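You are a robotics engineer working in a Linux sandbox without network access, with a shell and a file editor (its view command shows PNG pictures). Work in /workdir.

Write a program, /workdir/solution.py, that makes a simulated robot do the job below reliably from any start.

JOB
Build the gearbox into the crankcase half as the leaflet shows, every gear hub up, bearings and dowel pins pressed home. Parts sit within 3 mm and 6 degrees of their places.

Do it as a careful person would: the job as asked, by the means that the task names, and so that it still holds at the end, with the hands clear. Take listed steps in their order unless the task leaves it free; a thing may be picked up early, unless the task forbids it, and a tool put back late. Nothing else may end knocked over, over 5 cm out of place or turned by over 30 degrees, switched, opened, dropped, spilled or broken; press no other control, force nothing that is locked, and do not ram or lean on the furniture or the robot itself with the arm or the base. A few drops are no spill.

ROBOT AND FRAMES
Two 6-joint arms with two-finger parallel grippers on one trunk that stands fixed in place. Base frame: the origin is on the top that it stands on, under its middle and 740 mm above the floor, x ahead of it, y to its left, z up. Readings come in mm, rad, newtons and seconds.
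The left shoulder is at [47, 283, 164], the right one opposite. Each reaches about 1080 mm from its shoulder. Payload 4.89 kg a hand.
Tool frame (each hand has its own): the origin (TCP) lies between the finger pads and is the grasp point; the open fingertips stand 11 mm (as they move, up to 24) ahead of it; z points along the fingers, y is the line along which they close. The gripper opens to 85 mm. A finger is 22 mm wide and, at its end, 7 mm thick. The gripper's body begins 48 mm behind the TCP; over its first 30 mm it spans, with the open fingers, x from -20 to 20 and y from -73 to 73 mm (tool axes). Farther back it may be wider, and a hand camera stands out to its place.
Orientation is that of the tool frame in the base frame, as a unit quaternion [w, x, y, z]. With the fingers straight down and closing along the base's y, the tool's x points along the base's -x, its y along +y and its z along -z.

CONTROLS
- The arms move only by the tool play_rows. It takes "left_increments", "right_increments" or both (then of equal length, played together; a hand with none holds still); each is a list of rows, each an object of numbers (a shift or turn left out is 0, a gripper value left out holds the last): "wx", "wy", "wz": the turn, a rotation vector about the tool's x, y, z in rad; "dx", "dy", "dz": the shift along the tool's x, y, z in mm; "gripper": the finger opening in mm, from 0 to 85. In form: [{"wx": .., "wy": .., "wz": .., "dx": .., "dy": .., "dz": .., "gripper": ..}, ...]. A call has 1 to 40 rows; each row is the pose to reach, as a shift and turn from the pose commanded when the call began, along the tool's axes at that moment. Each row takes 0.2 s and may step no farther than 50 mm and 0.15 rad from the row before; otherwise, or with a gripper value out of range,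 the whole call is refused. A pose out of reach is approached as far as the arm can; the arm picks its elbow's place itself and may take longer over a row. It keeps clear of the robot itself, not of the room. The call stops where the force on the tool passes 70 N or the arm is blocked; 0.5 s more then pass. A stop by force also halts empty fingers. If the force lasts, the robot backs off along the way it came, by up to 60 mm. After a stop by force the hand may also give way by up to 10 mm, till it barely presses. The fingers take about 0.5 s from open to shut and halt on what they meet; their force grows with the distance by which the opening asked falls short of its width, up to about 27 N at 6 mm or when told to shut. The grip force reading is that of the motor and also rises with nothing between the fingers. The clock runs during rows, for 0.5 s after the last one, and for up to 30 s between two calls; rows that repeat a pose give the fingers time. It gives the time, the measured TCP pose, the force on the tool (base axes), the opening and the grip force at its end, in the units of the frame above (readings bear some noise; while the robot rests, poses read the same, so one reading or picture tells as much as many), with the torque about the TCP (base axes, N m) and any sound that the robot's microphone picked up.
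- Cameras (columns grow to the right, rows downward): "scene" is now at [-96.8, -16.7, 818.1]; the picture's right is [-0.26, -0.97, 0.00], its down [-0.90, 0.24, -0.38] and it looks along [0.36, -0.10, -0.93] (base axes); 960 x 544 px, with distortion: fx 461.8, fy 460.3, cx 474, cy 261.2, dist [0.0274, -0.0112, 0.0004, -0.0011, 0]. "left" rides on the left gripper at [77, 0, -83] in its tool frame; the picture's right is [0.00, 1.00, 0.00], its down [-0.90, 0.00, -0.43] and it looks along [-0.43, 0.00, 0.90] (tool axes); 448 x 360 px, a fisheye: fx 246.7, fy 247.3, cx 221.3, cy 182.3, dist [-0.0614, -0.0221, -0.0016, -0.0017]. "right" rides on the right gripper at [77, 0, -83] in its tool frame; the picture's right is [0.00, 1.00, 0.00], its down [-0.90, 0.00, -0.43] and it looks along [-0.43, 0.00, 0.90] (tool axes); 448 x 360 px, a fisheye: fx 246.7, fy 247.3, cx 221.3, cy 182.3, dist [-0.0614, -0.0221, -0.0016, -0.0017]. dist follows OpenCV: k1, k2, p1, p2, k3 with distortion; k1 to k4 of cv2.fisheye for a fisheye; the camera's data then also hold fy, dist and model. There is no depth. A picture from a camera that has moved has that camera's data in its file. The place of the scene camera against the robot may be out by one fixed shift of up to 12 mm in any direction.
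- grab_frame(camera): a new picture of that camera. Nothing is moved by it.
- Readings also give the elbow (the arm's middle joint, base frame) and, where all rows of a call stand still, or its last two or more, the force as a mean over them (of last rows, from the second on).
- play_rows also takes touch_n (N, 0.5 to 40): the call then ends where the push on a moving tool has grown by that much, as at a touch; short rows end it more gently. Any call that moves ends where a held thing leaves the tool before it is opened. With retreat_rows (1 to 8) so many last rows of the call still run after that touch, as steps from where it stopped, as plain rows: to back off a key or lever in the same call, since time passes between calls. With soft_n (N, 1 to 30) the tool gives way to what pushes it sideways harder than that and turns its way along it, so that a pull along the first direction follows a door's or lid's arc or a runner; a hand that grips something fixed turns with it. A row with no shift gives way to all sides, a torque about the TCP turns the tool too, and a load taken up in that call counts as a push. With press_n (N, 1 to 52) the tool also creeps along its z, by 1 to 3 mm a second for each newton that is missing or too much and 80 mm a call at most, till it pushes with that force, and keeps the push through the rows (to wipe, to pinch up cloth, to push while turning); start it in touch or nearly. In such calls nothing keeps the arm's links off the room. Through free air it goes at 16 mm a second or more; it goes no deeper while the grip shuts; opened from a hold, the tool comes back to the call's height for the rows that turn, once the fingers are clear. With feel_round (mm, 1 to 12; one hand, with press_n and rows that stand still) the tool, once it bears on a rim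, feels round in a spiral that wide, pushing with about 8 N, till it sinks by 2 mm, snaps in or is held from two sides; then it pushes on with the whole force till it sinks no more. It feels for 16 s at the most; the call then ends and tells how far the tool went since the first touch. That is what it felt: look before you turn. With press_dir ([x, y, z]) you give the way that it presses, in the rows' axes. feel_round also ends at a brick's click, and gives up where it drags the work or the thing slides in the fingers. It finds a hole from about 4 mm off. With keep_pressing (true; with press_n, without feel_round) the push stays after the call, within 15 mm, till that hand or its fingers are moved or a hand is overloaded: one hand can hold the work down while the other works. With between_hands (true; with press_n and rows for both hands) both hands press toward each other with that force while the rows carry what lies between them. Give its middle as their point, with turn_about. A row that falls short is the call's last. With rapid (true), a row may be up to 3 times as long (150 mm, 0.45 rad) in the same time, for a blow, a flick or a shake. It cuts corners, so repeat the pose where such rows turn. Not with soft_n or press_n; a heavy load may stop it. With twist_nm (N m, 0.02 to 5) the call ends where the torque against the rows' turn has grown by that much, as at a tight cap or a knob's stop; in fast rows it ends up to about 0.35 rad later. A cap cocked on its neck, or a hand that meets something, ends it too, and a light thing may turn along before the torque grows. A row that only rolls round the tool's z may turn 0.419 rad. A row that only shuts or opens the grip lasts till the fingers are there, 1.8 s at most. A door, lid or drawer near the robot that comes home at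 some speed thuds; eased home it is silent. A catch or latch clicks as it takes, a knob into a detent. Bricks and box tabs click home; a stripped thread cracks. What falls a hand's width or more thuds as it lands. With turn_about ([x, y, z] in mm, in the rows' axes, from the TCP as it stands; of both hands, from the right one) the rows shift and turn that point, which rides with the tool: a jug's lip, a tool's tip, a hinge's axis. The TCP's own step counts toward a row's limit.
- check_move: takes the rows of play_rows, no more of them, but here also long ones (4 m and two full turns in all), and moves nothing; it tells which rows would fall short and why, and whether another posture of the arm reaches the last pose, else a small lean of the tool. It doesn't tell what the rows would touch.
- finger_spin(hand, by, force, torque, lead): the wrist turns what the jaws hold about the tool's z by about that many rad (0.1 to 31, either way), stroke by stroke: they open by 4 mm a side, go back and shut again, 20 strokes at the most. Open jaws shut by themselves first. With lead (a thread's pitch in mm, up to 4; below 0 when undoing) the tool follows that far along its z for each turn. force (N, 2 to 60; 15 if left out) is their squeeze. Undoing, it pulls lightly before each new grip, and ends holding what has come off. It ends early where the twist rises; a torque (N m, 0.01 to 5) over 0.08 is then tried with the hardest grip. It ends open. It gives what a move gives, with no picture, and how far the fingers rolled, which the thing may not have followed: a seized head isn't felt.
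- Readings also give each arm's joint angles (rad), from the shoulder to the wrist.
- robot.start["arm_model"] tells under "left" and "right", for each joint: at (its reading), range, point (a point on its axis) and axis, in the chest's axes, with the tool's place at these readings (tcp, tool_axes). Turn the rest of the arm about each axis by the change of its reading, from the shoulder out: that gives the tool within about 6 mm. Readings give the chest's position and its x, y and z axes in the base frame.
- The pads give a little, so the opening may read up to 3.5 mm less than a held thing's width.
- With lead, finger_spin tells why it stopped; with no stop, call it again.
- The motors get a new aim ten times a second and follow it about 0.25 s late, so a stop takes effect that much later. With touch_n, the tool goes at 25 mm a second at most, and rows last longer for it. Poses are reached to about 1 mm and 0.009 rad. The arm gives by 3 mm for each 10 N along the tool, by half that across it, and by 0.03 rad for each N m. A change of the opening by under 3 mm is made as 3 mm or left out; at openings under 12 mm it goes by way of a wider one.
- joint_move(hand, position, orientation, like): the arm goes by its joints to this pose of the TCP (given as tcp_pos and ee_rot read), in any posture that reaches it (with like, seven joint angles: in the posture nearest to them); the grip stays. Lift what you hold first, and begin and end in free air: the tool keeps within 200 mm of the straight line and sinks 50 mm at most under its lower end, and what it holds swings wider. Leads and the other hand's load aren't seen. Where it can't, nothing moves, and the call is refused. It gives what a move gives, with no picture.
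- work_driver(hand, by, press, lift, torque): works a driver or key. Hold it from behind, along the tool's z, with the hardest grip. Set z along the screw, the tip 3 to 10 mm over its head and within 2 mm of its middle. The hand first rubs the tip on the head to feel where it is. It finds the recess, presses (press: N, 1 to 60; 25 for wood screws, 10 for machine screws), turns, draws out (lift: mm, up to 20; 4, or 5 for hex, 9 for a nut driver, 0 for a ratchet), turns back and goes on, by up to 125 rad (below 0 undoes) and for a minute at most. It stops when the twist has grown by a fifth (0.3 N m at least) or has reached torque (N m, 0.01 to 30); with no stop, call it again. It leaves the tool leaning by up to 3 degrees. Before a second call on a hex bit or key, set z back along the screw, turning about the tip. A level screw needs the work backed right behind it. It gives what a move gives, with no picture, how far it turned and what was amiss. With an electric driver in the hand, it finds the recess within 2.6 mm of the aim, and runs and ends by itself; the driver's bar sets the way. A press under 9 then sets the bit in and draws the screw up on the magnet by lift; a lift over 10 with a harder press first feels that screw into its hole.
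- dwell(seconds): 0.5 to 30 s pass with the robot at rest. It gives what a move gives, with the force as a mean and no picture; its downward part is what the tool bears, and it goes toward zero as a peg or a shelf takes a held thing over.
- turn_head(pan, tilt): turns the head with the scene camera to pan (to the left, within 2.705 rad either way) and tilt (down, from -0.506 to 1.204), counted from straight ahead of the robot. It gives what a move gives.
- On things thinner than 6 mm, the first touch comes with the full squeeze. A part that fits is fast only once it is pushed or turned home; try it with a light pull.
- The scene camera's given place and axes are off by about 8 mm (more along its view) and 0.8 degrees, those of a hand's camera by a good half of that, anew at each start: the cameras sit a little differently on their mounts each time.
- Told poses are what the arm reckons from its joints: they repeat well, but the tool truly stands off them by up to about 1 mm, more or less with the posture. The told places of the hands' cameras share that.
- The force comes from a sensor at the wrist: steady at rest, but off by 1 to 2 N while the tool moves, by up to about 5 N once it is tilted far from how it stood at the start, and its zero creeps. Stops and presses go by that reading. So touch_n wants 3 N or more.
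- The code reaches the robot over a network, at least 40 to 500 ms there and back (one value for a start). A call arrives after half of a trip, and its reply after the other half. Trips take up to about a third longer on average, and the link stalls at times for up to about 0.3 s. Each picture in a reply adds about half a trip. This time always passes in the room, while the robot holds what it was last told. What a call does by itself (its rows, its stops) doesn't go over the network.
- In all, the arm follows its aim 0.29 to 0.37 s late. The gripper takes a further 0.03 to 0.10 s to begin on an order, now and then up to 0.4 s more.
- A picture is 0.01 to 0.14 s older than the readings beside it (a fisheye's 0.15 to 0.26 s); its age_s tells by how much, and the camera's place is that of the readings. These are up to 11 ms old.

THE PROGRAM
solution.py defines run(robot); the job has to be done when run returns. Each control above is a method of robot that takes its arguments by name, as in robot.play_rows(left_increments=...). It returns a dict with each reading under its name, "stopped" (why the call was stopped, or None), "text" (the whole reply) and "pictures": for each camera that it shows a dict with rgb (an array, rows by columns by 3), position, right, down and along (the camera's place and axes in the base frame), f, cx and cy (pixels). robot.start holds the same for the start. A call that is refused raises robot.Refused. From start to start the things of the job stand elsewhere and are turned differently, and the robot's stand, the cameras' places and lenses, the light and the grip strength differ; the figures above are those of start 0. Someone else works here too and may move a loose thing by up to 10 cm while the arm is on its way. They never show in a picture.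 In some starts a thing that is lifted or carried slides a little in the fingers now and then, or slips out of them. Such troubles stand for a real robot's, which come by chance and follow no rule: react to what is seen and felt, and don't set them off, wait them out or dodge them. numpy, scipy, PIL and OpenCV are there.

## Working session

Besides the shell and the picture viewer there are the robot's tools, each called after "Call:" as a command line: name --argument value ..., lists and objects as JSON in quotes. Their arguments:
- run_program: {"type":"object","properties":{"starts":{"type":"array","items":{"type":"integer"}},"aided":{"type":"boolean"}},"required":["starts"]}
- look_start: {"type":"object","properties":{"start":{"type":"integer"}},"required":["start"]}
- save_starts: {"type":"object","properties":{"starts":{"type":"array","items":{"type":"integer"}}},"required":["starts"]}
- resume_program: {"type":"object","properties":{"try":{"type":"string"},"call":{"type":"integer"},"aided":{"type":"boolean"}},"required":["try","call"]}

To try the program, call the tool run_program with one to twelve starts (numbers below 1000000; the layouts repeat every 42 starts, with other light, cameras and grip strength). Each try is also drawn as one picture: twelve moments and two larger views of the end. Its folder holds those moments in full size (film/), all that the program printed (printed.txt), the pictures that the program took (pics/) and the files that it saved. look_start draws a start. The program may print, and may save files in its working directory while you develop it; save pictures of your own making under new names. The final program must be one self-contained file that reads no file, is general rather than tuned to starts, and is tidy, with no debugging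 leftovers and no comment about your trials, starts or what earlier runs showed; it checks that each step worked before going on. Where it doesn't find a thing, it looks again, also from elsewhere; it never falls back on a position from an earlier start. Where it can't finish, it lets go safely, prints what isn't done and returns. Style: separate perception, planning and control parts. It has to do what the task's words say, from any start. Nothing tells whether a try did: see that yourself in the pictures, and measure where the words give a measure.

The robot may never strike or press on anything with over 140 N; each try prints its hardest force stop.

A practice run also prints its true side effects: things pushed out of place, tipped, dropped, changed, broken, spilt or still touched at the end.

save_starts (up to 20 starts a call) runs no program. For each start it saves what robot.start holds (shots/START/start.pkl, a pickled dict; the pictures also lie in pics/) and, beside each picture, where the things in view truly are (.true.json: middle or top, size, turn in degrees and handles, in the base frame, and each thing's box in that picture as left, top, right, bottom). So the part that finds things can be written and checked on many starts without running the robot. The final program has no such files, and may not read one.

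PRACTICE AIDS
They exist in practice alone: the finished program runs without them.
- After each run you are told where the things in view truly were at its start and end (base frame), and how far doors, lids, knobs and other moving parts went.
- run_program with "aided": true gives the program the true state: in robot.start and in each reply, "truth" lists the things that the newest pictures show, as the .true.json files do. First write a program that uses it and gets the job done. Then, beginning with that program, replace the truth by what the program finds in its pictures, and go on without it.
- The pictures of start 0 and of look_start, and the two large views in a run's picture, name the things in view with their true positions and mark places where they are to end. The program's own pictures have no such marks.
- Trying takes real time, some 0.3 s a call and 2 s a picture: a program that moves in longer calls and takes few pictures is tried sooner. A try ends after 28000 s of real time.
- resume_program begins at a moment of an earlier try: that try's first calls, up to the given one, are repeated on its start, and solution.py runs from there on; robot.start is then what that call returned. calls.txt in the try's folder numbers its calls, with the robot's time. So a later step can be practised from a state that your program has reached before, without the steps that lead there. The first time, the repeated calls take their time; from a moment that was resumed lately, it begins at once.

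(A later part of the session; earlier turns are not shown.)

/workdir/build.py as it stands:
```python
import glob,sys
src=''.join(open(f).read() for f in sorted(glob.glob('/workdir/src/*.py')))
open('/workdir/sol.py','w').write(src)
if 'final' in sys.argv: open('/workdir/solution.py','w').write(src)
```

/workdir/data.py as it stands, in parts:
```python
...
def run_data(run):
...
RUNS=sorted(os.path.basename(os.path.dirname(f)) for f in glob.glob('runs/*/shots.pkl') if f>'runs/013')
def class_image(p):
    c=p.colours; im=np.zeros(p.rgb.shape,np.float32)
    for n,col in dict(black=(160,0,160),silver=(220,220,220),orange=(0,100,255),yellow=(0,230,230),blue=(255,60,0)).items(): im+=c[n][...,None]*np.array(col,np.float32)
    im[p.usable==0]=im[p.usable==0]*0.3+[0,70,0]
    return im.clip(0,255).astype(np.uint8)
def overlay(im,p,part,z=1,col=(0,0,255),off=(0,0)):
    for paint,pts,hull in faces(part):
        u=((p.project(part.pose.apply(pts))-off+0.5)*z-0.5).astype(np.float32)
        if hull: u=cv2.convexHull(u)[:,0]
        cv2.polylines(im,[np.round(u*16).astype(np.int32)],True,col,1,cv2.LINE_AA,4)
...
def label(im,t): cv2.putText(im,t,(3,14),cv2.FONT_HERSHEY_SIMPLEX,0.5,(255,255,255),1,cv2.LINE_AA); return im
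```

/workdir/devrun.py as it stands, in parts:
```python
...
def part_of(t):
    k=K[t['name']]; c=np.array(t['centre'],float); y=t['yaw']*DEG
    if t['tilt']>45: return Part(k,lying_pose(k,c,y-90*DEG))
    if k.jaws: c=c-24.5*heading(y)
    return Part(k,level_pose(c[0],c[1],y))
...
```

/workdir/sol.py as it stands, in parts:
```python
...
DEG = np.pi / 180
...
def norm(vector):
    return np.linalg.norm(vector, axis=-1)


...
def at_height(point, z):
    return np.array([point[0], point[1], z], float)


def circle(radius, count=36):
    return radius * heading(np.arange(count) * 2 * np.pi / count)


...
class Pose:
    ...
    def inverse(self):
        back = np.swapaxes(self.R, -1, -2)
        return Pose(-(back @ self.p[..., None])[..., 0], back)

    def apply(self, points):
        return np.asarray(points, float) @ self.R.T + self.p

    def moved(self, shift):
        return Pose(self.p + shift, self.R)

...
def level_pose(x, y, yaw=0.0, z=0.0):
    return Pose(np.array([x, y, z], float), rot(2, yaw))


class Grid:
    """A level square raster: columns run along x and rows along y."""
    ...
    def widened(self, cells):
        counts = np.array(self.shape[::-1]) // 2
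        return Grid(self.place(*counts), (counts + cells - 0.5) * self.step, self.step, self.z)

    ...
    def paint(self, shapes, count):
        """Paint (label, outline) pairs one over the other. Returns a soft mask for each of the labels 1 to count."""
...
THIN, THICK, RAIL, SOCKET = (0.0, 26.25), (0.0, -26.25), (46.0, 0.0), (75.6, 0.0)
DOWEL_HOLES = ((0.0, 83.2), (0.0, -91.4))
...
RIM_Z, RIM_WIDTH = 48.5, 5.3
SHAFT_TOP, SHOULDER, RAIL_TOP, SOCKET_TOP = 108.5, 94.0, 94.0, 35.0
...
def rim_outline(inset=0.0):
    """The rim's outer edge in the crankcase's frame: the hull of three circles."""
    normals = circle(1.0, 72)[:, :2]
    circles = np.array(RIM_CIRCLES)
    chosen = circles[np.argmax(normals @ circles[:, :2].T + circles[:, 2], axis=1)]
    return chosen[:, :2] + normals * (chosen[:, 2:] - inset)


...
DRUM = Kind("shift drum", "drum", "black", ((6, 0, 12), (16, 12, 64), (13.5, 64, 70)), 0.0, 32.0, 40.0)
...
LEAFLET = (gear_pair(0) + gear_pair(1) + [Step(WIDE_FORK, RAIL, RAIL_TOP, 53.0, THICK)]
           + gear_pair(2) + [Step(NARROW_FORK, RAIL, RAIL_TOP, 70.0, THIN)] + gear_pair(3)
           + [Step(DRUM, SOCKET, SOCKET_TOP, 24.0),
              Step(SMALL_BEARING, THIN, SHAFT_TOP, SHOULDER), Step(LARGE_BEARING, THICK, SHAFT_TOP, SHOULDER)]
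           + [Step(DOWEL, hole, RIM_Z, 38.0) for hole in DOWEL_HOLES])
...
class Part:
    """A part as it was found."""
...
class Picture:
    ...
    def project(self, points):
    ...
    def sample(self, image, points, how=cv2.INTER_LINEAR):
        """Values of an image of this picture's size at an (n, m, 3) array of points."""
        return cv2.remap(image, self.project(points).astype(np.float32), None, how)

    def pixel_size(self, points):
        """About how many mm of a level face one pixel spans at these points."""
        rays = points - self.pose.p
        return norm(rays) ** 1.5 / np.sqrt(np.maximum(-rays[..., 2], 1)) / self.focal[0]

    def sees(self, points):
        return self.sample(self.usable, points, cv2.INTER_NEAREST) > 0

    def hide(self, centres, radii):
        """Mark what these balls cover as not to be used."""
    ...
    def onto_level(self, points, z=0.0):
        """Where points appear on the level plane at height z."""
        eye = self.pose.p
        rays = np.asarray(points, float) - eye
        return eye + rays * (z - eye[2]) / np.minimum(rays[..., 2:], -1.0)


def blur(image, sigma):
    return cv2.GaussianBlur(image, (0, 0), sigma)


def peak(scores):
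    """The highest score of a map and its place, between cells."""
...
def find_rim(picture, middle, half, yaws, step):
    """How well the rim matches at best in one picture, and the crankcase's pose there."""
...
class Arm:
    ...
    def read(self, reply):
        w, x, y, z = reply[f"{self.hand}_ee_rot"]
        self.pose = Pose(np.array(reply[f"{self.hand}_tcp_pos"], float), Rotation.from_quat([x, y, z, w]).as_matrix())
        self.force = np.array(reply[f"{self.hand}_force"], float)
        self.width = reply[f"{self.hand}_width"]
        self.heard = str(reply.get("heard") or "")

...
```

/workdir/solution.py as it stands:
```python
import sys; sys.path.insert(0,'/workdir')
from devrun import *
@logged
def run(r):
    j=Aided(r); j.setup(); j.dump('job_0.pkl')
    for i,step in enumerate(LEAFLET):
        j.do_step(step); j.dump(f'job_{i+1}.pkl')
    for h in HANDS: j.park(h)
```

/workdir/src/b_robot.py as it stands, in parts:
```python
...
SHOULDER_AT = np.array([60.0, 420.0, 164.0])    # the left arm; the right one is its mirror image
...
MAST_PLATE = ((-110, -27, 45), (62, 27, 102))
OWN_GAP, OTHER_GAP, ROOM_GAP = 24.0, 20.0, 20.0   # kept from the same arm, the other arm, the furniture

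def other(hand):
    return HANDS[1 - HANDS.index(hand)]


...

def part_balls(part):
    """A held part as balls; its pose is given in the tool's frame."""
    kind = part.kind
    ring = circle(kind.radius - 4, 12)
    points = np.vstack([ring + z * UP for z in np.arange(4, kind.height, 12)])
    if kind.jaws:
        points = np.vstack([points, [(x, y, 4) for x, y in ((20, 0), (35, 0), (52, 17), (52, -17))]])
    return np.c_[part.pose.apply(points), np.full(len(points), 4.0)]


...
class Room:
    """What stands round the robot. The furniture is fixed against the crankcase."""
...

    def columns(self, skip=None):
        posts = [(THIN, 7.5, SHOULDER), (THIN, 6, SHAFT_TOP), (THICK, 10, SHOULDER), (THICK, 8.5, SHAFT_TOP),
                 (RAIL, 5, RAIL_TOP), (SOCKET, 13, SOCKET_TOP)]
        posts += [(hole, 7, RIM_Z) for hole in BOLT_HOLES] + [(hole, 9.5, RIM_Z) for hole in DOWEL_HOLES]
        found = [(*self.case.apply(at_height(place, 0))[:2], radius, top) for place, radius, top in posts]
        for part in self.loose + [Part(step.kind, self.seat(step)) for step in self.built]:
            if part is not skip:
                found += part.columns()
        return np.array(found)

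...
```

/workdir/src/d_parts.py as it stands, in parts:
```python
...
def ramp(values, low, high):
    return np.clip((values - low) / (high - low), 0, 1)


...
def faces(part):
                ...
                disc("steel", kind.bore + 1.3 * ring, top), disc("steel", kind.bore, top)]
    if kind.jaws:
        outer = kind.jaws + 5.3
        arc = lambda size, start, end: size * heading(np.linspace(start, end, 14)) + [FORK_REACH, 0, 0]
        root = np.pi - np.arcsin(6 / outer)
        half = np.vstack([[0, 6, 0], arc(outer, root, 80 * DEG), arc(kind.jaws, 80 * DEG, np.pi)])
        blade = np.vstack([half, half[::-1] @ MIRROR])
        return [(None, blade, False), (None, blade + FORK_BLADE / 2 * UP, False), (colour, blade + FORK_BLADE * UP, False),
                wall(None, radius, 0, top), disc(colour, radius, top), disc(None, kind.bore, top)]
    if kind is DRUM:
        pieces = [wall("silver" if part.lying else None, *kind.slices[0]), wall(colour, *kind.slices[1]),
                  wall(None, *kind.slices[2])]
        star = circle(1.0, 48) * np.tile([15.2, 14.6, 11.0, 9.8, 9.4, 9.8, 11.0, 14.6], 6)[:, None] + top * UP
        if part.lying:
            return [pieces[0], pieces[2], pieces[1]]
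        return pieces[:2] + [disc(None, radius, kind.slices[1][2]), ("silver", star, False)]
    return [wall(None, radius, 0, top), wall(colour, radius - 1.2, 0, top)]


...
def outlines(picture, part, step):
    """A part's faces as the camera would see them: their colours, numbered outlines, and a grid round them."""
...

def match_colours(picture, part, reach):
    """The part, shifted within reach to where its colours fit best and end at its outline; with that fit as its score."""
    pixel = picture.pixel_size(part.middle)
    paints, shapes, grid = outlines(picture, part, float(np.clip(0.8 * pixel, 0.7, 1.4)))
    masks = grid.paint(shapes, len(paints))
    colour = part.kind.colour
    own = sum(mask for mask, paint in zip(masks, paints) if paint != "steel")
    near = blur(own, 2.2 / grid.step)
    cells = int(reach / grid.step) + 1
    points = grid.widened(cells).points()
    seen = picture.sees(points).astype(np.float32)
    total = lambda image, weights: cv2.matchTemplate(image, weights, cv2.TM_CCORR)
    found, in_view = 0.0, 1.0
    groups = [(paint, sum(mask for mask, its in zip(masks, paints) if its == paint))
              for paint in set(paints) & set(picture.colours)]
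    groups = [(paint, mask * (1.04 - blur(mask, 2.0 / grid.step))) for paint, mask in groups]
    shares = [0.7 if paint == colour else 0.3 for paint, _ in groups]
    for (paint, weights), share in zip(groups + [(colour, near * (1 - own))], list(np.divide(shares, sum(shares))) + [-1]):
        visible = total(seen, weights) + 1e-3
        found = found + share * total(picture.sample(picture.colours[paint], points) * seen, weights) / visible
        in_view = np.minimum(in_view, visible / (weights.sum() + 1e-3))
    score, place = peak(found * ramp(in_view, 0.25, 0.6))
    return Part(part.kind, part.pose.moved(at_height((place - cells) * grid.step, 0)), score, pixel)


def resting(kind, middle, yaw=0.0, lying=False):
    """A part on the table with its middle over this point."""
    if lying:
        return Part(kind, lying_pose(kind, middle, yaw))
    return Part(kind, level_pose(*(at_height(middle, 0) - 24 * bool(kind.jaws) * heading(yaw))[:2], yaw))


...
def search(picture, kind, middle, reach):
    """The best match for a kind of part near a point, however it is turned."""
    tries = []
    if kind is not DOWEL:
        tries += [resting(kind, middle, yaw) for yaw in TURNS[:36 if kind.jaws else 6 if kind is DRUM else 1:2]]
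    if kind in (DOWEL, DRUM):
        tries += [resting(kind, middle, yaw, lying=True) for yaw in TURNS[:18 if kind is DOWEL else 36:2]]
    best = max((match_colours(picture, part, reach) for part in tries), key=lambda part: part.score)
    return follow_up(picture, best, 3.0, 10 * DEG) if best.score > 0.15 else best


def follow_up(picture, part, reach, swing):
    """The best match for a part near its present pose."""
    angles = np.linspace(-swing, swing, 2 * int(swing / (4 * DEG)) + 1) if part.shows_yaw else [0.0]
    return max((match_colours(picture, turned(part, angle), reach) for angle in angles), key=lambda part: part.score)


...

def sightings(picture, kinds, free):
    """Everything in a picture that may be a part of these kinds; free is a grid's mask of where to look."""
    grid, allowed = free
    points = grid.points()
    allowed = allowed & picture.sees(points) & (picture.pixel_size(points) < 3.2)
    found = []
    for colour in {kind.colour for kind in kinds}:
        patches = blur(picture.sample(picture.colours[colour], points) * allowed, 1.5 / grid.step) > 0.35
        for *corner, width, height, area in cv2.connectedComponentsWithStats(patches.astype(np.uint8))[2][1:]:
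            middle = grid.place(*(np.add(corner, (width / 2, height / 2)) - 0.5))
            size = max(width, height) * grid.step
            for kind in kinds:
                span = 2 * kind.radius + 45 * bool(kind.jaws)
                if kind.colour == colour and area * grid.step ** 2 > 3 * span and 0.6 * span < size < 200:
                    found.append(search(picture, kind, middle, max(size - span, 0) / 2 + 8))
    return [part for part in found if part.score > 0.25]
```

View /workdir/v/a.png

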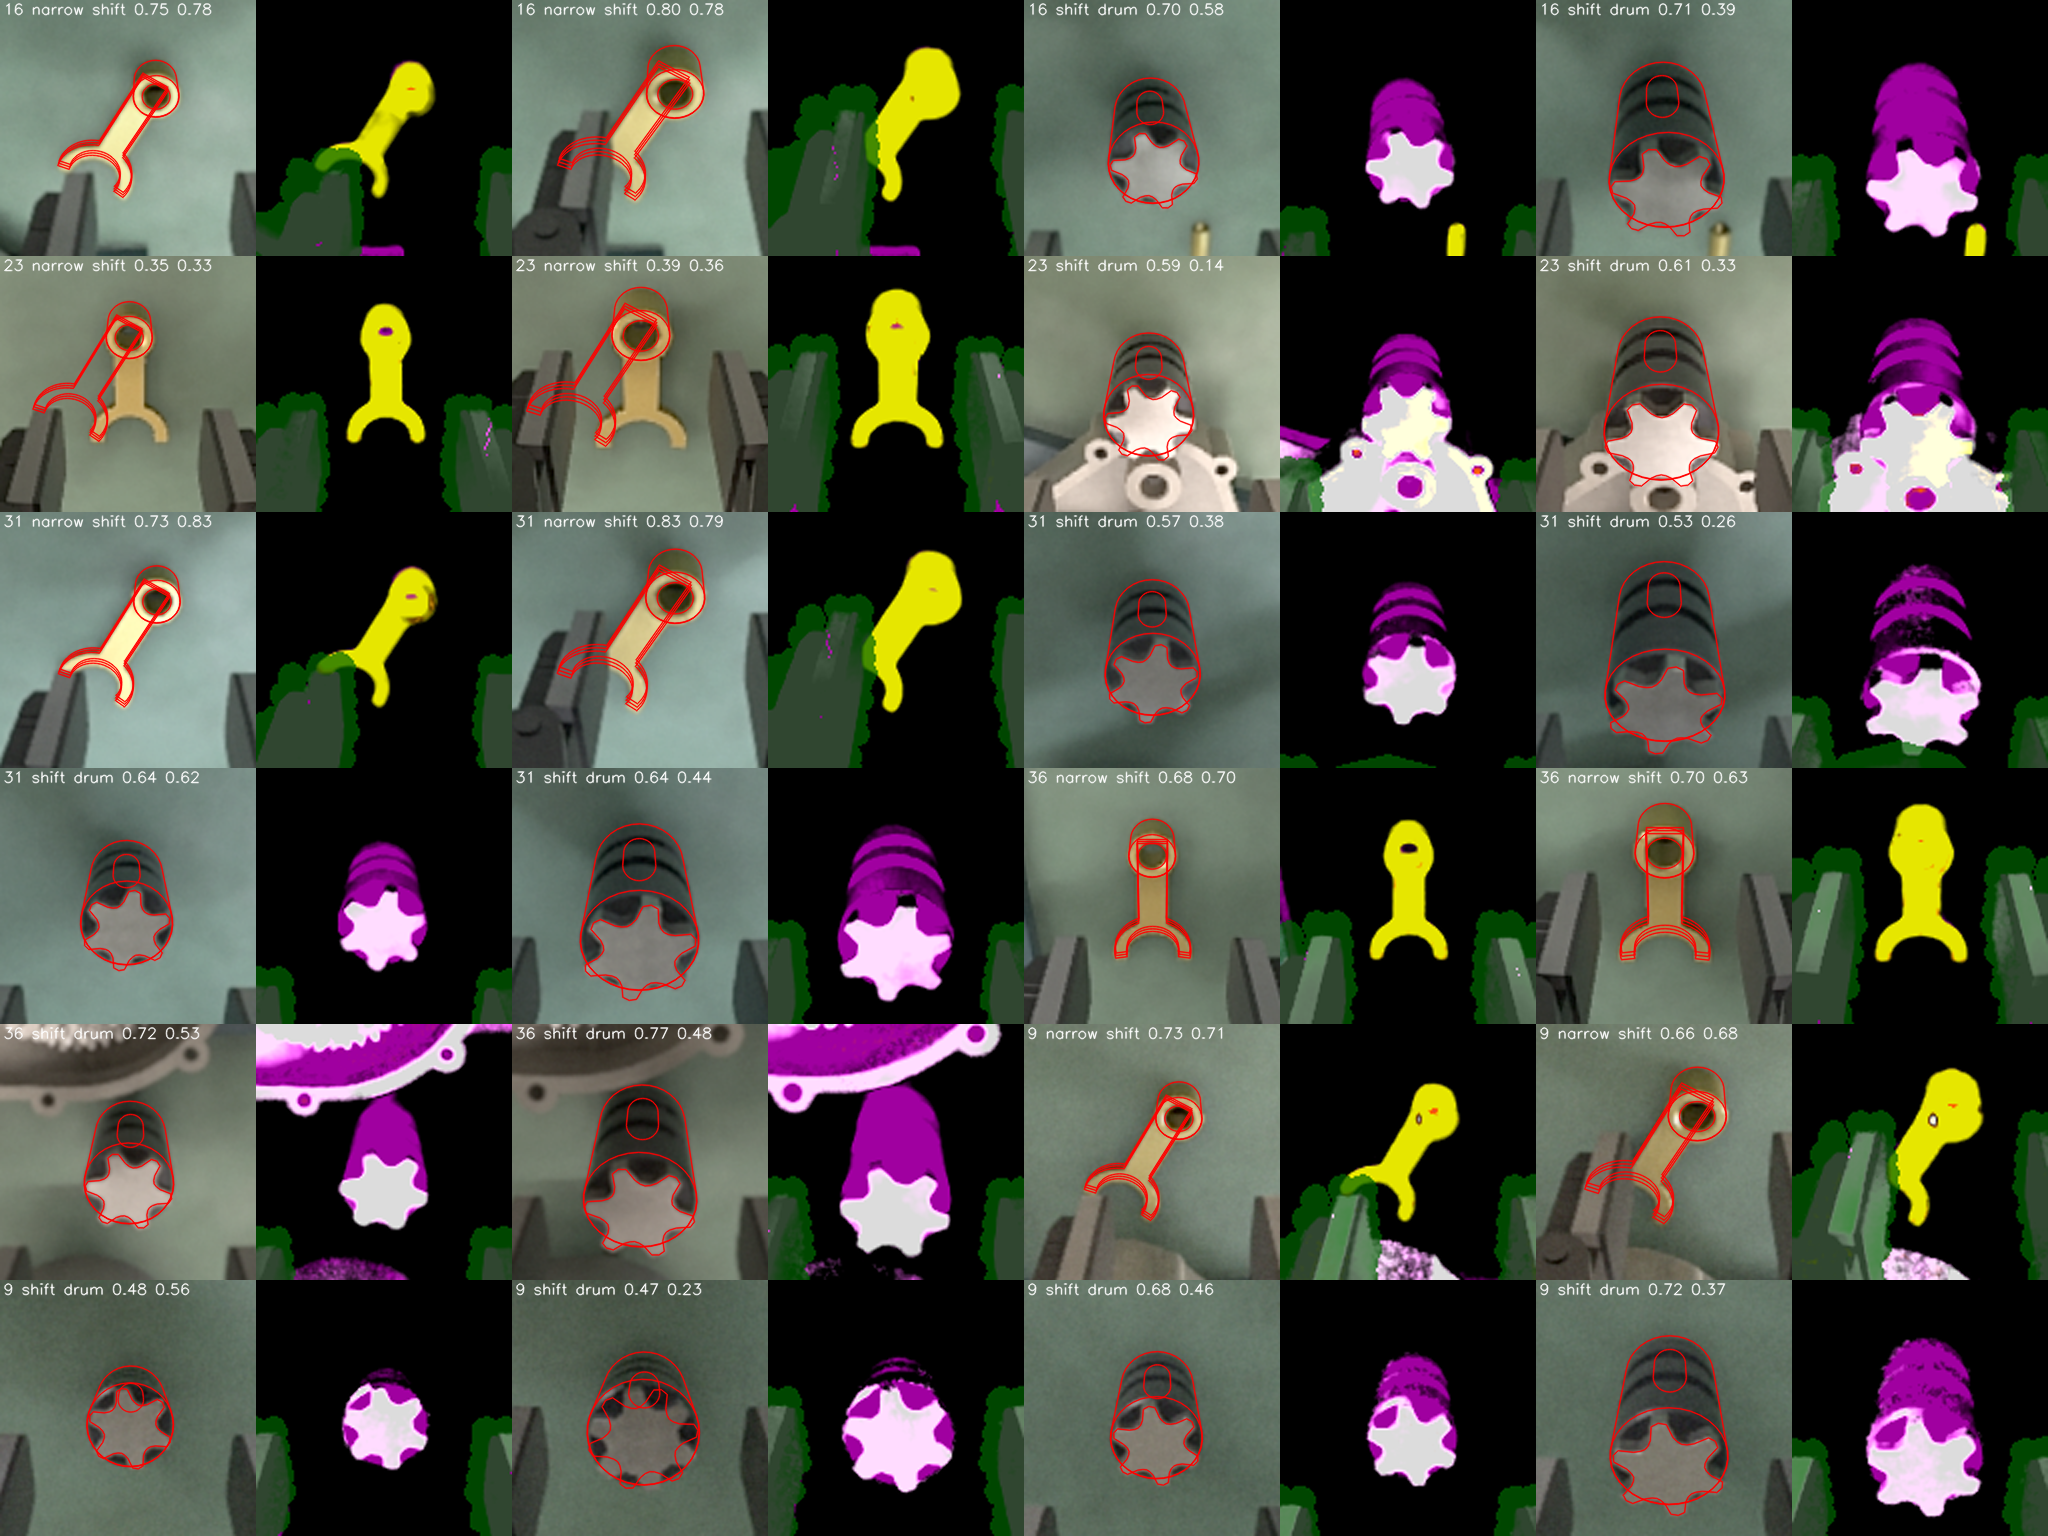

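```bash
cd /workdir && python - <<'E'
s=open('src/d_parts.py').read()
a=s.index("def match_colours"); b=s.index("def resting")
s=s[:a]+'''def match_colours(picture, part, reach):
    """The part, shifted within reach to where its colours fit best and end at its outline; that fit is its score."""
    pixel = picture.pixel_size(part.middle)
    paints, shapes, grid = outlines(picture, part, float(np.clip(0.8 * pixel, 0.7, 1.4)))
    masks = grid.paint(shapes, len(paints))
    area = lambda *chosen: sum(mask for mask, paint in zip(masks, paints) if paint in chosen)
    cells = int(reach / grid.step) + 1
    points = grid.widened(cells).points()
    seen = picture.sees(points).astype(np.float32)
    total = lambda image, weights: cv2.matchTemplate(image, weights, cv2.TM_CCORR)
    colours = set(paints) & set(picture.colours)
    fit, in_view = 0.0, 1.0
    for colour in colours:
        own, allowed = area(colour), area(colour, None, "silver" if colour == "black" else colour)
        found = picture.sample(picture.colours[colour], points) * seen
        inside, outside = own * (1.04 - blur(own, 2.0 / grid.step)), (1 - allowed) * blur(allowed, 2.2 / grid.step)
        for sign, weights in ((1, inside), (-1, outside)):
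            visible = total(seen, weights) + 1e-3
            fit = fit + sign * total(found, weights) / visible / len(colours)
            in_view = np.minimum(in_view, visible / (weights.sum() + 1e-3))
    score, place = peak(fit * ramp(in_view, 0.25, 0.6))
    return Part(part.kind, part.pose.moved(at_height((place - cells) * grid.step, 0)), score, pixel)


'''+s[b:]
s=s.replace('''                wall(None, radius, 0, top), disc(colour, radius, top), disc(None, kind.bore, top)]''','''                wall(None, radius, 0, top), disc(colour, radius, top), disc(None, kind.bore, top)]''')
s=s.replace("[disc(None, radius, kind.slices[1][2]), (\"silver\", star, False)]","[disc(colour, radius, kind.slices[1][2]), (\"silver\", star, False)]")
s=s.replace("TURNS[:36 if kind.jaws else 6 if kind is DRUM else 1:2]","TURNS[:36 if kind.jaws else 6 if kind is DRUM else 1]")
s=s.replace("return follow_up(picture, best, 3.0, 10 * DEG)","return follow_up(picture, best, 4.0, 9 * DEG)")
s=s[:s.index("def sightings")]+'''# ---- the table as a whole

def open_table(picture, room, grid):
    """The cells of a grid that a picture shows well enough, hidden by neither robot, crankcase nor leaflet."""
    hulls = [cv2.convexHull(picture.onto_level(solid, grid.z)[:, :2].astype(np.float32))[:, 0] for solid in room.solids()]
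    hidden = grid.paint([(1, np.clip(hull, -3e4, 3e4)) for hull in hulls], 1)[0] > 0
    points = grid.points()
    return picture.sees(points) & (picture.pixel_size(points) < 3.0) & ~hidden & room.on_table(points)


def sightings(picture, room, kinds):
    """Everything in a picture that may be a part of these kinds."""
    grid = room.table_grid(2.0)
    points, allowed, found = grid.points(), open_table(picture, room, grid), []
    for colour in {kind.colour for kind in kinds}:
        patches = blur(picture.sample(picture.colours[colour], points) * allowed, 1.5 / grid.step) > 0.35
        for *corner, width, height, cells in cv2.connectedComponentsWithStats(patches.astype(np.uint8))[2][1:]:
            middle = grid.place(*(np.add(corner, (width / 2, height / 2)) - 0.5))
            size = max(width, height) * grid.step
            for kind in kinds:
                span = 2 * kind.radius + 45 * bool(kind.jaws)
                if kind.colour == colour and cells * grid.step ** 2 > 3 * span and 0.6 * span < size < 200:
                    found.append(search(picture, kind, middle, max(size - span, 0) / 2 + 8))
    return [part for part in found if part.score > 0.3]


def in_plain_view(picture, room, part):
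    grid = Grid(part.middle, part.kind.radius + 20 * bool(part.kind.jaws), 4.0, 8.0)
    return open_table(picture, room, grid).mean() > 0.7


def overlap(one, another):
    """How deep two parts would reach into each other."""
    return max(a[2] + b[2] - np.hypot(a[0] - b[0], a[1] - b[1]) for a in one.columns() for b in another.columns())


def judged(pictures, room, part):
    """A sighting checked in all pictures that show its place: the sharpest match, with their mean score."""
    views = [follow_up(picture, part, 7.0 if picture.fisheye and part.pixel < 1.9 else 20.0, 8 * DEG)
             for picture in pictures if in_plain_view(picture, room, part)] or [part]
    score = np.average([view.score for view in views], weights=[view.pixel ** -2 for view in views])
    return replace(max(views, key=lambda view: view.score ** 2 / view.pixel), score=score)


def find_parts(pictures, room, wanted, known):
    """Parts of the wanted kinds (one for each entry at most) that these pictures show beside the known ones."""
    seen = [part for picture in pictures for part in picture.sightings(room, set(wanted))]
    distinct = []
    for part in sorted(seen, key=lambda part: -part.score ** 2 / part.pixel):
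        twins = [each for each in distinct if each.kind is part.kind and norm(each.middle - part.middle) < 20]
        if not twins and all(overlap(part, each) < 12 for each in known):
            distinct.append(part)
    found, wanted = [], list(wanted)
    for part in sorted((judged(pictures, room, part) for part in distinct), key=lambda part: -part.score):
        if part.kind in wanted and part.score > 0.33 and all(overlap(part, each) < 12 for each in found):
            found.append(part)
            wanted.remove(part.kind)
    return found


def find_leaflet(picture, room):
    """How well the white margin along the leaflet's foot and sides matches at best, and the leaflet's pose there."""
    grid = Grid(room.leaflet.p, (140, 260), 2.0)
    points = grid.widened(70).points()
    white = picture.sample(picture.colours["silver"] * ramp(blur(picture.shades[..., 0], 0.6), 4.2, 4.8), points)
    best = (-1.0, None)
    for yaw in np.arange(-12, 12.1, 1.5) * DEG:
        pose = room.leaflet @ level_pose(0, 0, yaw)
        sheet = lambda out: picture.onto_level(pose.apply(
            [(x, side * (LEAFLET_HALF + out), LEAFLET_SLOPE * max(x, 0))
             for x, side in ((-out, 1), (40, 1), (40, -1), (-out, -1))]))
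        beside, margin, _ = grid.paint([(1, sheet(8)), (2, sheet(0)), (3, sheet(-8))], 3)
        pattern = margin / margin.sum() - beside / beside.sum()
        score, place = peak(cv2.matchTemplate(white * picture.sees(points), pattern, cv2.TM_CCORR))
        if score > best[0]:
            best = (score, pose.moved(at_height((place - 70) * grid.step, 0)))
    return best
'''
s=s.replace("picture.sightings(room, set(wanted))","sightings(picture, room, set(wanted))")
open('src/d_parts.py','w').write(s)

s=open('src/b_robot.py').read()
s=s.replace('''    def columns(self, skip=None):''','''    def table_grid(self, step):
        return Grid(self.case.apply([40, 150, 0]), (410, 640), step, 8.0)

    def on_table(self, points):
        """Which points are on the part of the table that belongs to this job."""
        x, y, _ = np.moveaxis(self.case.inverse().apply(points), -1, 0)
        return (x > -365) & (x < 440) & (y < 770) & ((y > -485) | (x < -70))

    def solids(self):
        """The crankcase and the leaflet as convex pieces, each given by its corners."""
        prism = lambda outline, top: np.vstack([np.c_[outline[:, :2], np.full(len(outline), z)] for z in (0, top)])
        pieces = [prism(rim_outline(-3), RIM_Z), prism(np.array([(-42, -110), (-42, 104), (70, 104), (70, -110)]), 16)]
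        pieces += [prism(circle(radius, 12)[:, :2] + place, top) for place, radius, top in
                   ((THIN, 28, SHAFT_TOP), (THICK, 30, SHAFT_TOP), (RAIL, 9, RAIL_TOP), (SOCKET, 16, RAIL_TOP),
                    (DOWEL_HOLES[0], 10, 62), (DOWEL_HOLES[1], 10, 62))]
        tent = [(x, side * (self.leaflet_half + 6), z) for side in (-1, 1) for x, z in ((-8, 0), (134, 270), (200, 0))]
        return [self.case.apply(piece) for piece in pieces] + [self.leaflet.apply(tent)]

    def columns(self, skip=None):''')
s=s.replace("OWN_GAP, OTHER_GAP","LEAFLET_HALF, LEAFLET_SLOPE = 210.0, 1.98     # half its width, and how steeply its sheet rises from its foot\nOWN_GAP, OTHER_GAP",1)
open('src/b_robot.py','w').write(s)
E
python build.py
python - <<'E'
s=open('/workdir/data.py').read()
s=s.replace("    return p\ndef run_data","    c,r=mast_balls(); p.hide(c,r)\n    return p\ndef run_data")
open('/workdir/data.py','w').write(s)
s=open('/workdir/src/b_robot.py').read()
s=s.replace('''def part_balls(part):''','''def mast_balls():
    """The mast and the arms' feet as balls that cover them in a picture: centres and radii."""
    balls = [(0, 0, z, 54) for z in (0, 25)] + [(x, 0, z, 34) for x in range(-100, 55, 15) for z in (70, 95)]
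    balls += [(-5 - 160 * share, 0, 100 + 750 * share, 24) for share in np.linspace(0, 0.7, 24)]
    balls += [(SHOULDER_AT[0], side * SHOULDER_AT[1], 0, 82) for side in (-1, 1)]
    balls = np.array(balls, float)
    return balls[:, :3], balls[:, 3]


def part_balls(part):''')
open('/workdir/src/b_robot.py','w').write(s)
E
python build.py
cat > t10.py <<'E'
from data import *
import time,sys
np.set_printoptions(suppress=True,linewidth=200,precision=1)
WANT=[s.kind for s in LEAFLET]
for run in sys.argv[1:] or RUNS:
    shots,M,pic=run_data(run)
    if not M: continue
    room=Room(list(M.values())[0][1])
    sc=[s for s in shots if s['cam']=='scene' and s['tag']=='scene'][:1]
    ps=[pic(s) for s in sc+[s for s in shots if s['tag']=='cal' and s['cam'] in M][:10]]
    truth={}
    for s in shots[:14]:
        for t in s['truth'] or []:
            if t['name'] in K: truth[(t['name'],tuple(np.round(np.array(t['centre'][:2])/20)))]=part_of(t)
            if 'leaflet' in t['name']: L=level_pose(*t['centre'][:2],(t['yaw']+90)*DEG)@level_pose(-96,0)
    t0=time.time()
    if sc:
        s_,c=find_rim(ps[0],room.case.p,40,[room.case.yaw],1.0); ps[0].pose=ps[0].pose.moved(room.case.p-c.p)
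        ls,lp=find_leaflet(ps[0],room)
        print(run,'scene shift',room.case.p-c.p,round(s_,2),'leaflet',round(ls,2),(L.inverse()@lp).p,round((L.inverse()@lp).yaw/DEG,1),round(time.time()-t0,1))
        room.leaflet,room.leaflet_half=lp,218
    for sub in (ps,ps[:1]):
        t0=time.time(); found=find_parts(sub,room,WANT,[]); out=[]
        for f in found:
            e=min([norm(t.middle-f.middle) for t in truth.values() if t.kind is f.kind]+[999])
            out.append(f"{''.join(w[:2] for w in f.kind.name.replace('smallest','XS').replace('largest','XL').split()[:2])}:{f.score:.2f}/{e:.0f}"+('!!!' if e>20 else ''))
        print('   ',len(found),round(time.time()-t0,1),' '.join(out))
E
python t10.py
```

```text
013_start1 scene shift [2.8 6.1 0. ] 0.28 leaflet 0.47 [-5.1 -8.4  0. ] 0.3 0.3
    15 43.4 labl:0.91/2 smbl:0.89/2 lasi:0.84/2 XLbl:0.82/2 dopi:0.81/3 XSbl:0.77/2 smsi:0.75/4 XLsi:0.73/3 laba:0.70/1 nash:0.70/1 wish:0.69/3 XSsi:0.67/1 dopi:0.57/295!!! shdr:0.56/2 smba:0.50/1
    5 1.6 smbl:0.79/2 smsi:0.77/4 lasi:0.76/2 XLsi:0.73/3 dopi:0.40/3
014_start8 scene shift [-13.2  -5.2   0. ] 0.45 leaflet 0.77 [ 7.1 -6.3  0. ] 0.0 0.4
    15 45.3 XLbl:0.89/2 labl:0.88/2 lasi:0.84/1 XSbl:0.82/1 XSsi:0.79/3 XLsi:0.78/10 smsi:0.77/11 smbl:0.72/3 wish:0.70/1 dopi:0.69/2 nash:0.61/2 dopi:0.58/2 smba:0.48/1 shdr:0.47/1 laba:0.40/7
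    12 2.9 labl:0.83/4 smsi:0.81/11 XSbl:0.79/6 lasi:0.78/4 XLsi:0.78/10 XSsi:0.78/8 laba:0.63/7 wish:0.59/3 smbl:0.59/120!!! nash:0.52/7 dopi:0.48/246!!! smba:0.38/145!!!
015_start16 scene shift [7.6 6.1 0. ] 0.78 leaflet 0.85 [-0.3 -2.   0. ] -0.3 0.3
    15 34.8 labl:0.91/1 smbl:0.88/1 XLbl:0.86/2 XSsi:0.81/1 lasi:0.77/2 XSbl:0.72/2 nash:0.68/2 dopi:0.65/2 laba:0.63/0 XLsi:0.63/4 wish:0.57/4 dopi:0.55/335!!! smsi:0.53/4 smba:0.48/2 shdr:0.48/3
    13 2.8 XLbl:0.83/2 smbl:0.83/2 labl:0.82/0 smsi:0.81/4 lasi:0.80/2 XSsi:0.77/2 XLsi:0.72/4 dopi:0.62/2 laba:0.58/3 nash:0.52/4 dopi:0.44/337!!! shdr:0.38/798!!! smba:0.35/196!!!
015_start23 scene shift [11.2  5.4  0. ] 0.63 leaflet 0.89 [-1.9  3.4  0. ] 0.6 0.3
    15 49.5 labl:0.91/1 smbl:0.88/1 XLbl:0.87/1 XSbl:0.86/1 XSsi:0.79/2 lasi:0.78/2 smsi:0.77/5 XLsi:0.72/5 wish:0.69/1 dopi:0.63/3 laba:0.63/1 dopi:0.63/3 shdr:0.58/1 nash:0.58/1 smba:0.39/9
    15 5.2 XLbl:0.85/5 labl:0.83/3 smsi:0.82/5 smbl:0.82/4 lasi:0.82/3 XLsi:0.80/5 XSsi:0.80/2 XSbl:0.63/2 wish:0.60/2 laba:0.58/3 dopi:0.57/8 nash:0.54/7 dopi:0.47/151!!! shdr:0.45/23!!! smba:0.44/9
015_start31 scene shift [-7.  12.3  0. ] 0.78 leaflet 0.84 [ 3.6 -2.2  0. ] 0.1 0.3
    15 40.5 labl:0.90/1 XSbl:0.89/0 XLbl:0.86/3 lasi:0.81/2 smbl:0.80/3 XLsi:0.74/6 XSsi:0.71/1 smsi:0.70/5 wish:0.70/2 nash:0.68/1 dopi:0.59/2 smba:0.55/2 shdr:0.47/424!!! dopi:0.47/3 laba:0.36/1
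    13 3.9 XLbl:0.82/3 XLsi:0.79/6 labl:0.78/2 lasi:0.78/2 smsi:0.76/0 XSsi:0.75/2 XSbl:0.68/2 smbl:0.63/221!!! laba:0.57/1 wish:0.57/2 nash:0.50/0 smba:0.39/1 shdr:0.39/441!!!
016_start16 scene shift [7.6 6.  0. ] 0.79 leaflet 0.85 [-0.2 -1.7  0. ] -0.5 0.4
    15 39.1 labl:0.91/0 smbl:0.88/1 XLbl:0.85/0 XSsi:0.82/0 lasi:0.78/2 XSbl:0.73/1 nash:0.67/2 dopi:0.67/2 laba:0.64/1 XLsi:0.63/4 wish:0.57/3 dopi:0.55/335!!! smsi:0.54/4 smba:0.48/1 shdr:0.48/2
    13 3.1 XLbl:0.83/2 smbl:0.83/2 labl:0.81/0 smsi:0.81/4 lasi:0.80/2 XSsi:0.77/2 XLsi:0.72/4 dopi:0.63/2 laba:0.58/3 nash:0.52/4 dopi:0.43/337!!! wish:0.36/11 smba:0.35/196!!!
016_start2 scene shift [ 8.2 10.5  0. ] 0.68 leaflet 0.86 [-3.8  2.3  0. ] -0.0 0.4
    15 30.1 XSbl:0.88/1 XLbl:0.86/1 smbl:0.82/5 lasi:0.80/5 smsi:0.74/1 dopi:0.69/1 XLsi:0.69/2 labl:0.68/4 XSsi:0.67/5 wish:0.62/2 dopi:0.54/3 laba:0.53/1 nash:0.52/3 shdr:0.48/2 smba:0.44/4
    14 4.0 lasi:0.80/5 XSsi:0.79/5 XLbl:0.78/4 smsi:0.77/2 XSbl:0.75/4 dopi:0.70/2 XLsi:0.69/2 laba:0.60/2 wish:0.59/3 nash:0.58/2 smbl:0.57/493!!! dopi:0.55/5 smba:0.45/8 shdr:0.38/382!!!
016_start23 scene shift [11.2  5.4  0. ] 0.62 leaflet 0.89 [-1.9  3.7  0. ] 0.5 0.3
    15 42.3 labl:0.91/1 smbl:0.88/1 XLbl:0.87/0 XSbl:0.86/1 lasi:0.79/2 XSsi:0.79/2 smsi:0.77/5 XLsi:0.72/5 wish:0.69/1 dopi:0.64/2 laba:0.64/1 dopi:0.63/2 shdr:0.59/1 nash:0.58/1 smba:0.38/9
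    14 4.3 XLbl:0.85/5 labl:0.83/3 smsi:0.82/5 smbl:0.82/4 lasi:0.82/3 XLsi:0.81/5 XSsi:0.80/2 XSbl:0.62/2 wish:0.59/2 laba:0.58/3 dopi:0.58/8 nash:0.54/8 shdr:0.45/23!!! smba:0.44/9
016_start31 scene shift [-7.1 12.3  0. ] 0.78 leaflet 0.83 [ 3.5 -2.4  0. ] 0.3 0.3
    15 37.1 labl:0.90/1 XSbl:0.89/0 XLbl:0.85/2 lasi:0.82/2 smbl:0.81/3 XLsi:0.75/3 XSsi:0.71/0 smsi:0.70/5 wish:0.69/1 nash:0.68/1 dopi:0.60/1 smba:0.54/2 dopi:0.49/437!!! shdr:0.46/425!!! laba:0.35/1
    13 3.1 XLbl:0.83/3 XLsi:0.79/6 lasi:0.78/2 labl:0.78/2 smsi:0.76/1 XSsi:0.75/2 XSbl:0.68/1 smbl:0.63/221!!! laba:0.57/1 wish:0.57/2 nash:0.50/0 smba:0.39/1 shdr:0.38/441!!!
016_start36 scene shift [  5.4 -18.1   0. ] 0.81 leaflet 0.78 [2.5 4.4 0. ] 0.2 0.5
    15 36.1 labl:0.91/2 XLbl:0.90/1 XSbl:0.82/1 XLsi:0.80/1 lasi:0.80/2 smbl:0.80/8 XSsi:0.73/3 dopi:0.69/3 wish:0.69/2 nash:0.66/3 smba:0.59/2 dopi:0.57/99!!! laba:0.50/3 smsi:0.49/3 shdr:0.49/1
    15 2.9 XLbl:0.90/2 smbl:0.87/8 labl:0.82/4 lasi:0.82/1 XLsi:0.80/1 XSsi:0.75/2 XSbl:0.72/1 dopi:0.69/5 wish:0.61/1 laba:0.59/1 dopi:0.54/7 nash:0.54/2 smsi:0.48/0 smba:0.44/2 shdr:0.36/159!!!
016_start9 scene shift [ 9.9 -0.4  0. ] 0.66 leaflet 0.59 [-1.7  2.6  0. ] -0.2 0.3
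    14 37.7 labl:0.91/1 smbl:0.91/2 XLbl:0.90/2 lasi:0.83/2 XSsi:0.82/2 smsi:0.80/1 XLsi:0.76/1 XSbl:0.72/2 nash:0.63/2 wish:0.62/5 dopi:0.61/4 dopi:0.56/3 smba:0.53/2 shdr:0.43/622!!!
    6 1.5 lasi:0.80/3 smbl:0.79/0 XSsi:0.73/1 laba:0.59/3 XSbl:0.49/257!!! shdr:0.41/258!!!
```

```bash
cd /workdir && cat > t11.py <<'E'
from data import *
import time,sys
WANT=[s.kind for s in LEAFLET]
rows=[]
for run in sys.argv[1:]:
    shots,M,pic=run_data(run)
    room=Room(list(M.values())[0][1])
    p=pic([s for s in shots if s['cam']=='scene' and s['tag']=='scene'][0])
    s_,c=find_rim(p,room.case.p,40,[room.case.yaw],1.0); p.pose=p.pose.moved(room.case.p-c.p)
    ls,lp=find_leaflet(p,room); room.leaflet,room.leaflet_half=lp,218
    found=find_parts([p],room,WANT,[])
    a=p.rgb[:,:,::-1].astype(np.uint8).copy(); b=class_image(p)
    g=room.table_grid(8); pts=g.points()[open_table(p,room,g)]
    for u in p.project(pts).astype(int): cv2.circle(b,tuple(map(int,u)),0,(90,90,90))
    for f in found: overlay(a,p,f); cv2.putText(a,f.kind.name[:9]+f' {f.score:.2f}',tuple(map(int,p.project(f.middle)+[8,-8])),0,0.35,(255,255,255))
    rows+=[a,b]
sheet(rows,2)
E
python t11.py 016_start9 016_start16 016_start31
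```

```text
(no output)
```

View /workdir/v/a.png

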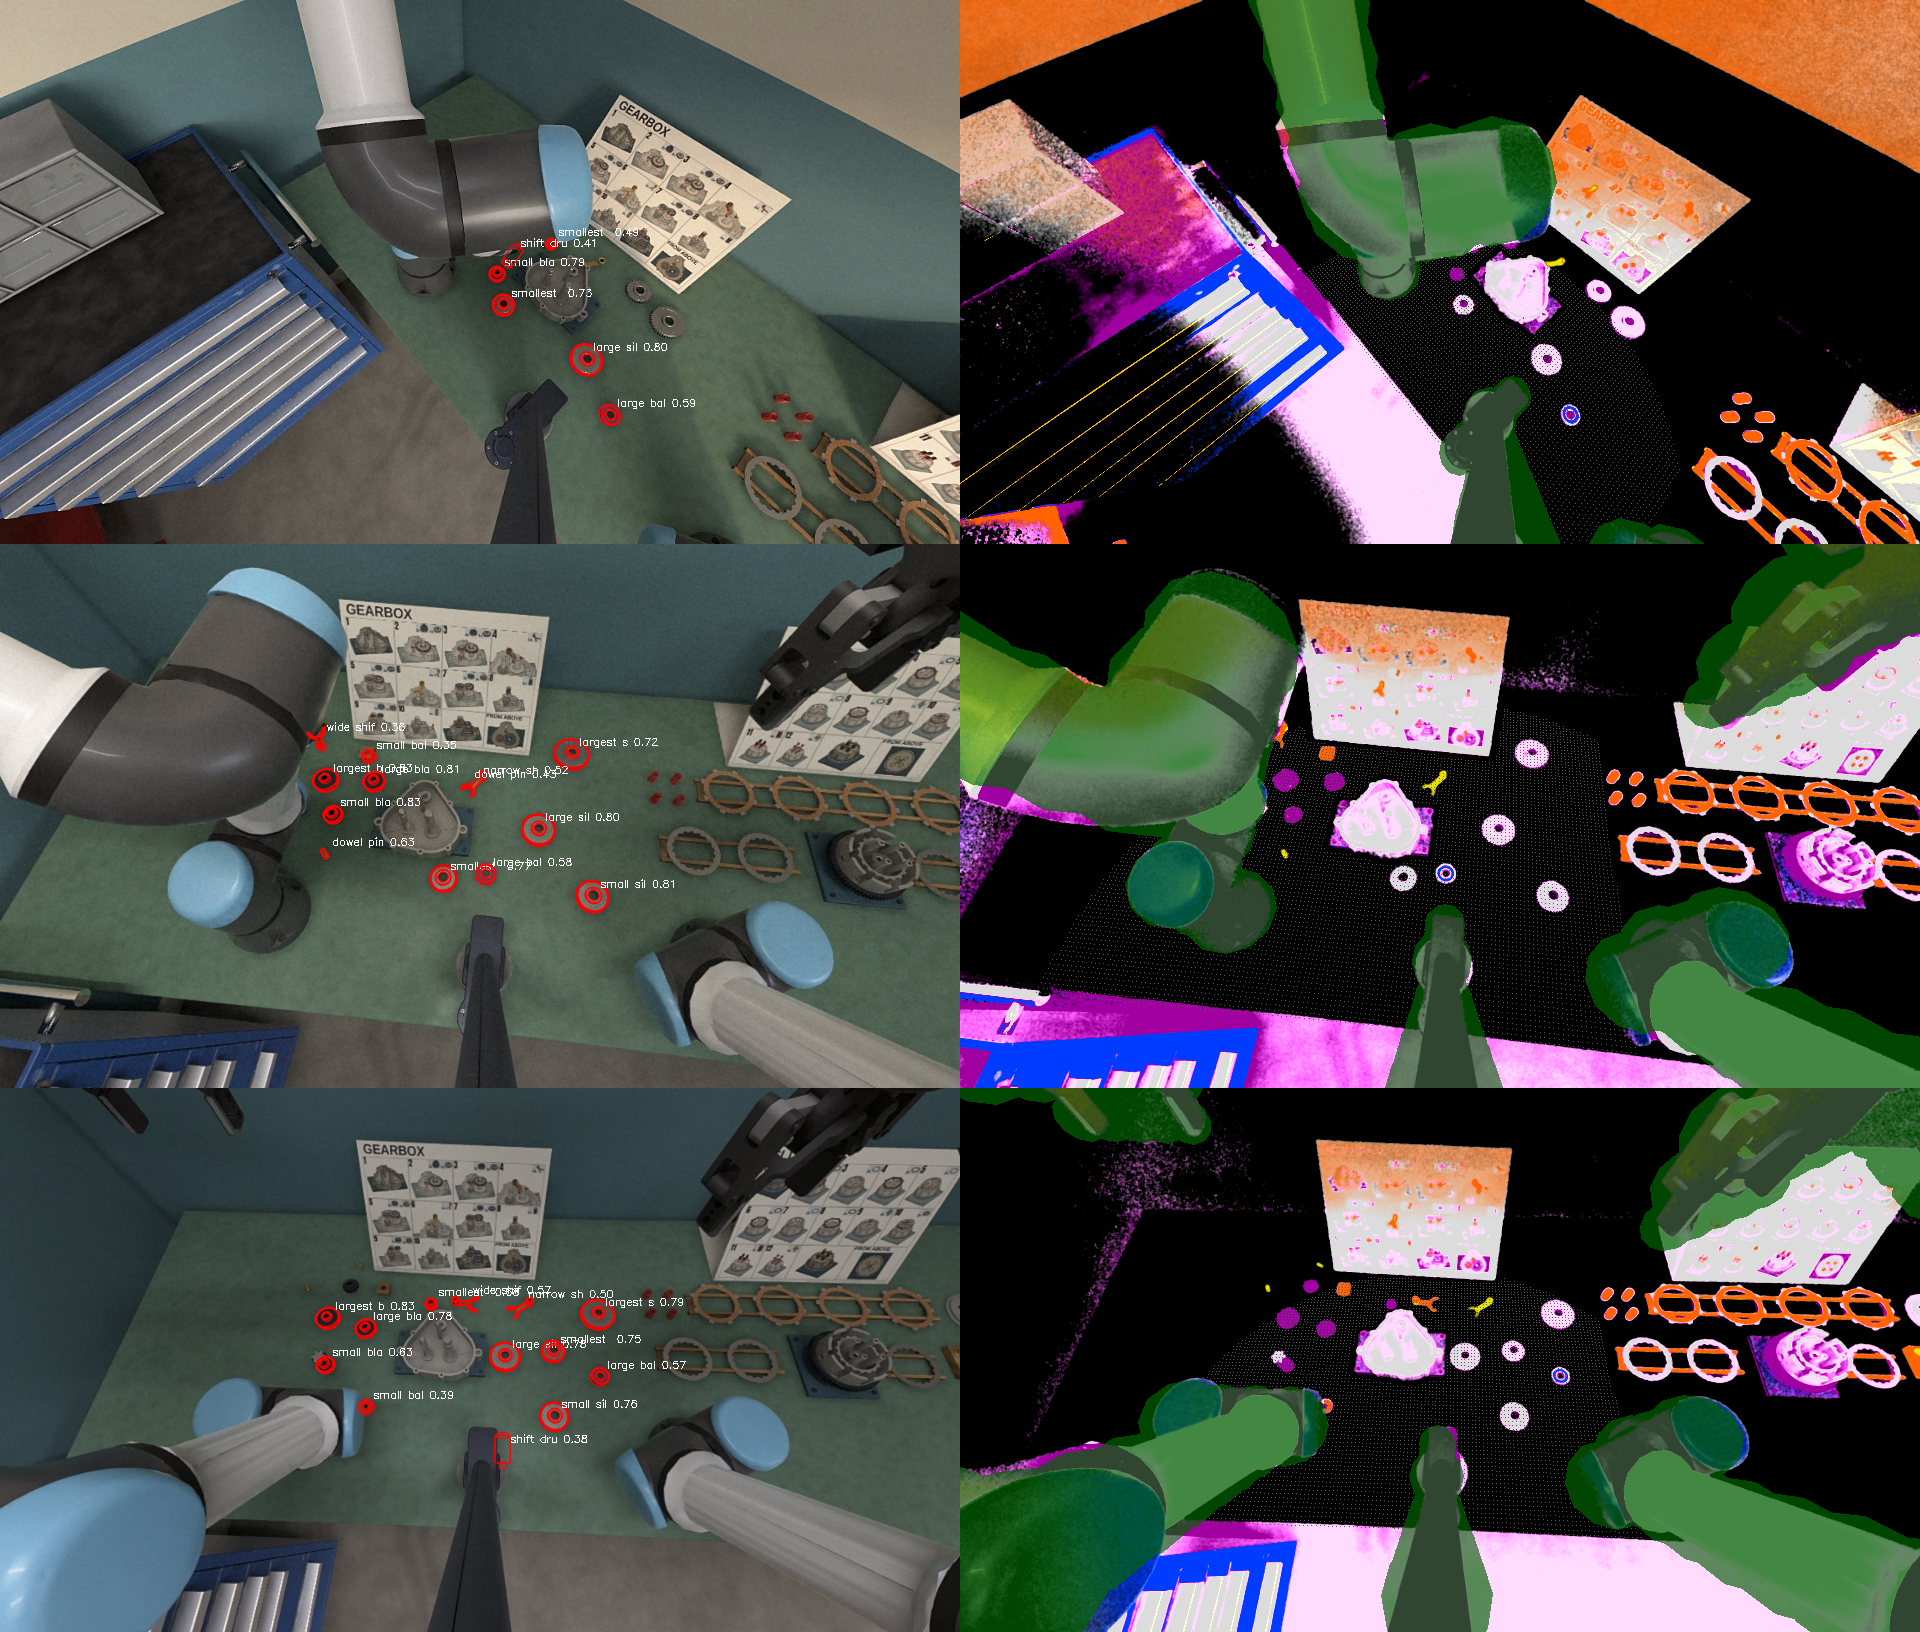

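```bash
cd /workdir && python - <<'E'
from data import *
ims=[]
for run in ['016_start16']:
    shots,M,pic=run_data(run); done=set()
    for s in shots:
        if s['cam'] in M and s['tag'].startswith('held') and s['tag'] not in done:
            done.add(s['tag']); ims.append(label(np.ascontiguousarray((255*(np.array(s['data']['rgb'])[:,:,::-1]/255)**0.8).astype(np.uint8)),s['tag']))
sheet(ims,4)
E
```

```text
(no output)
```

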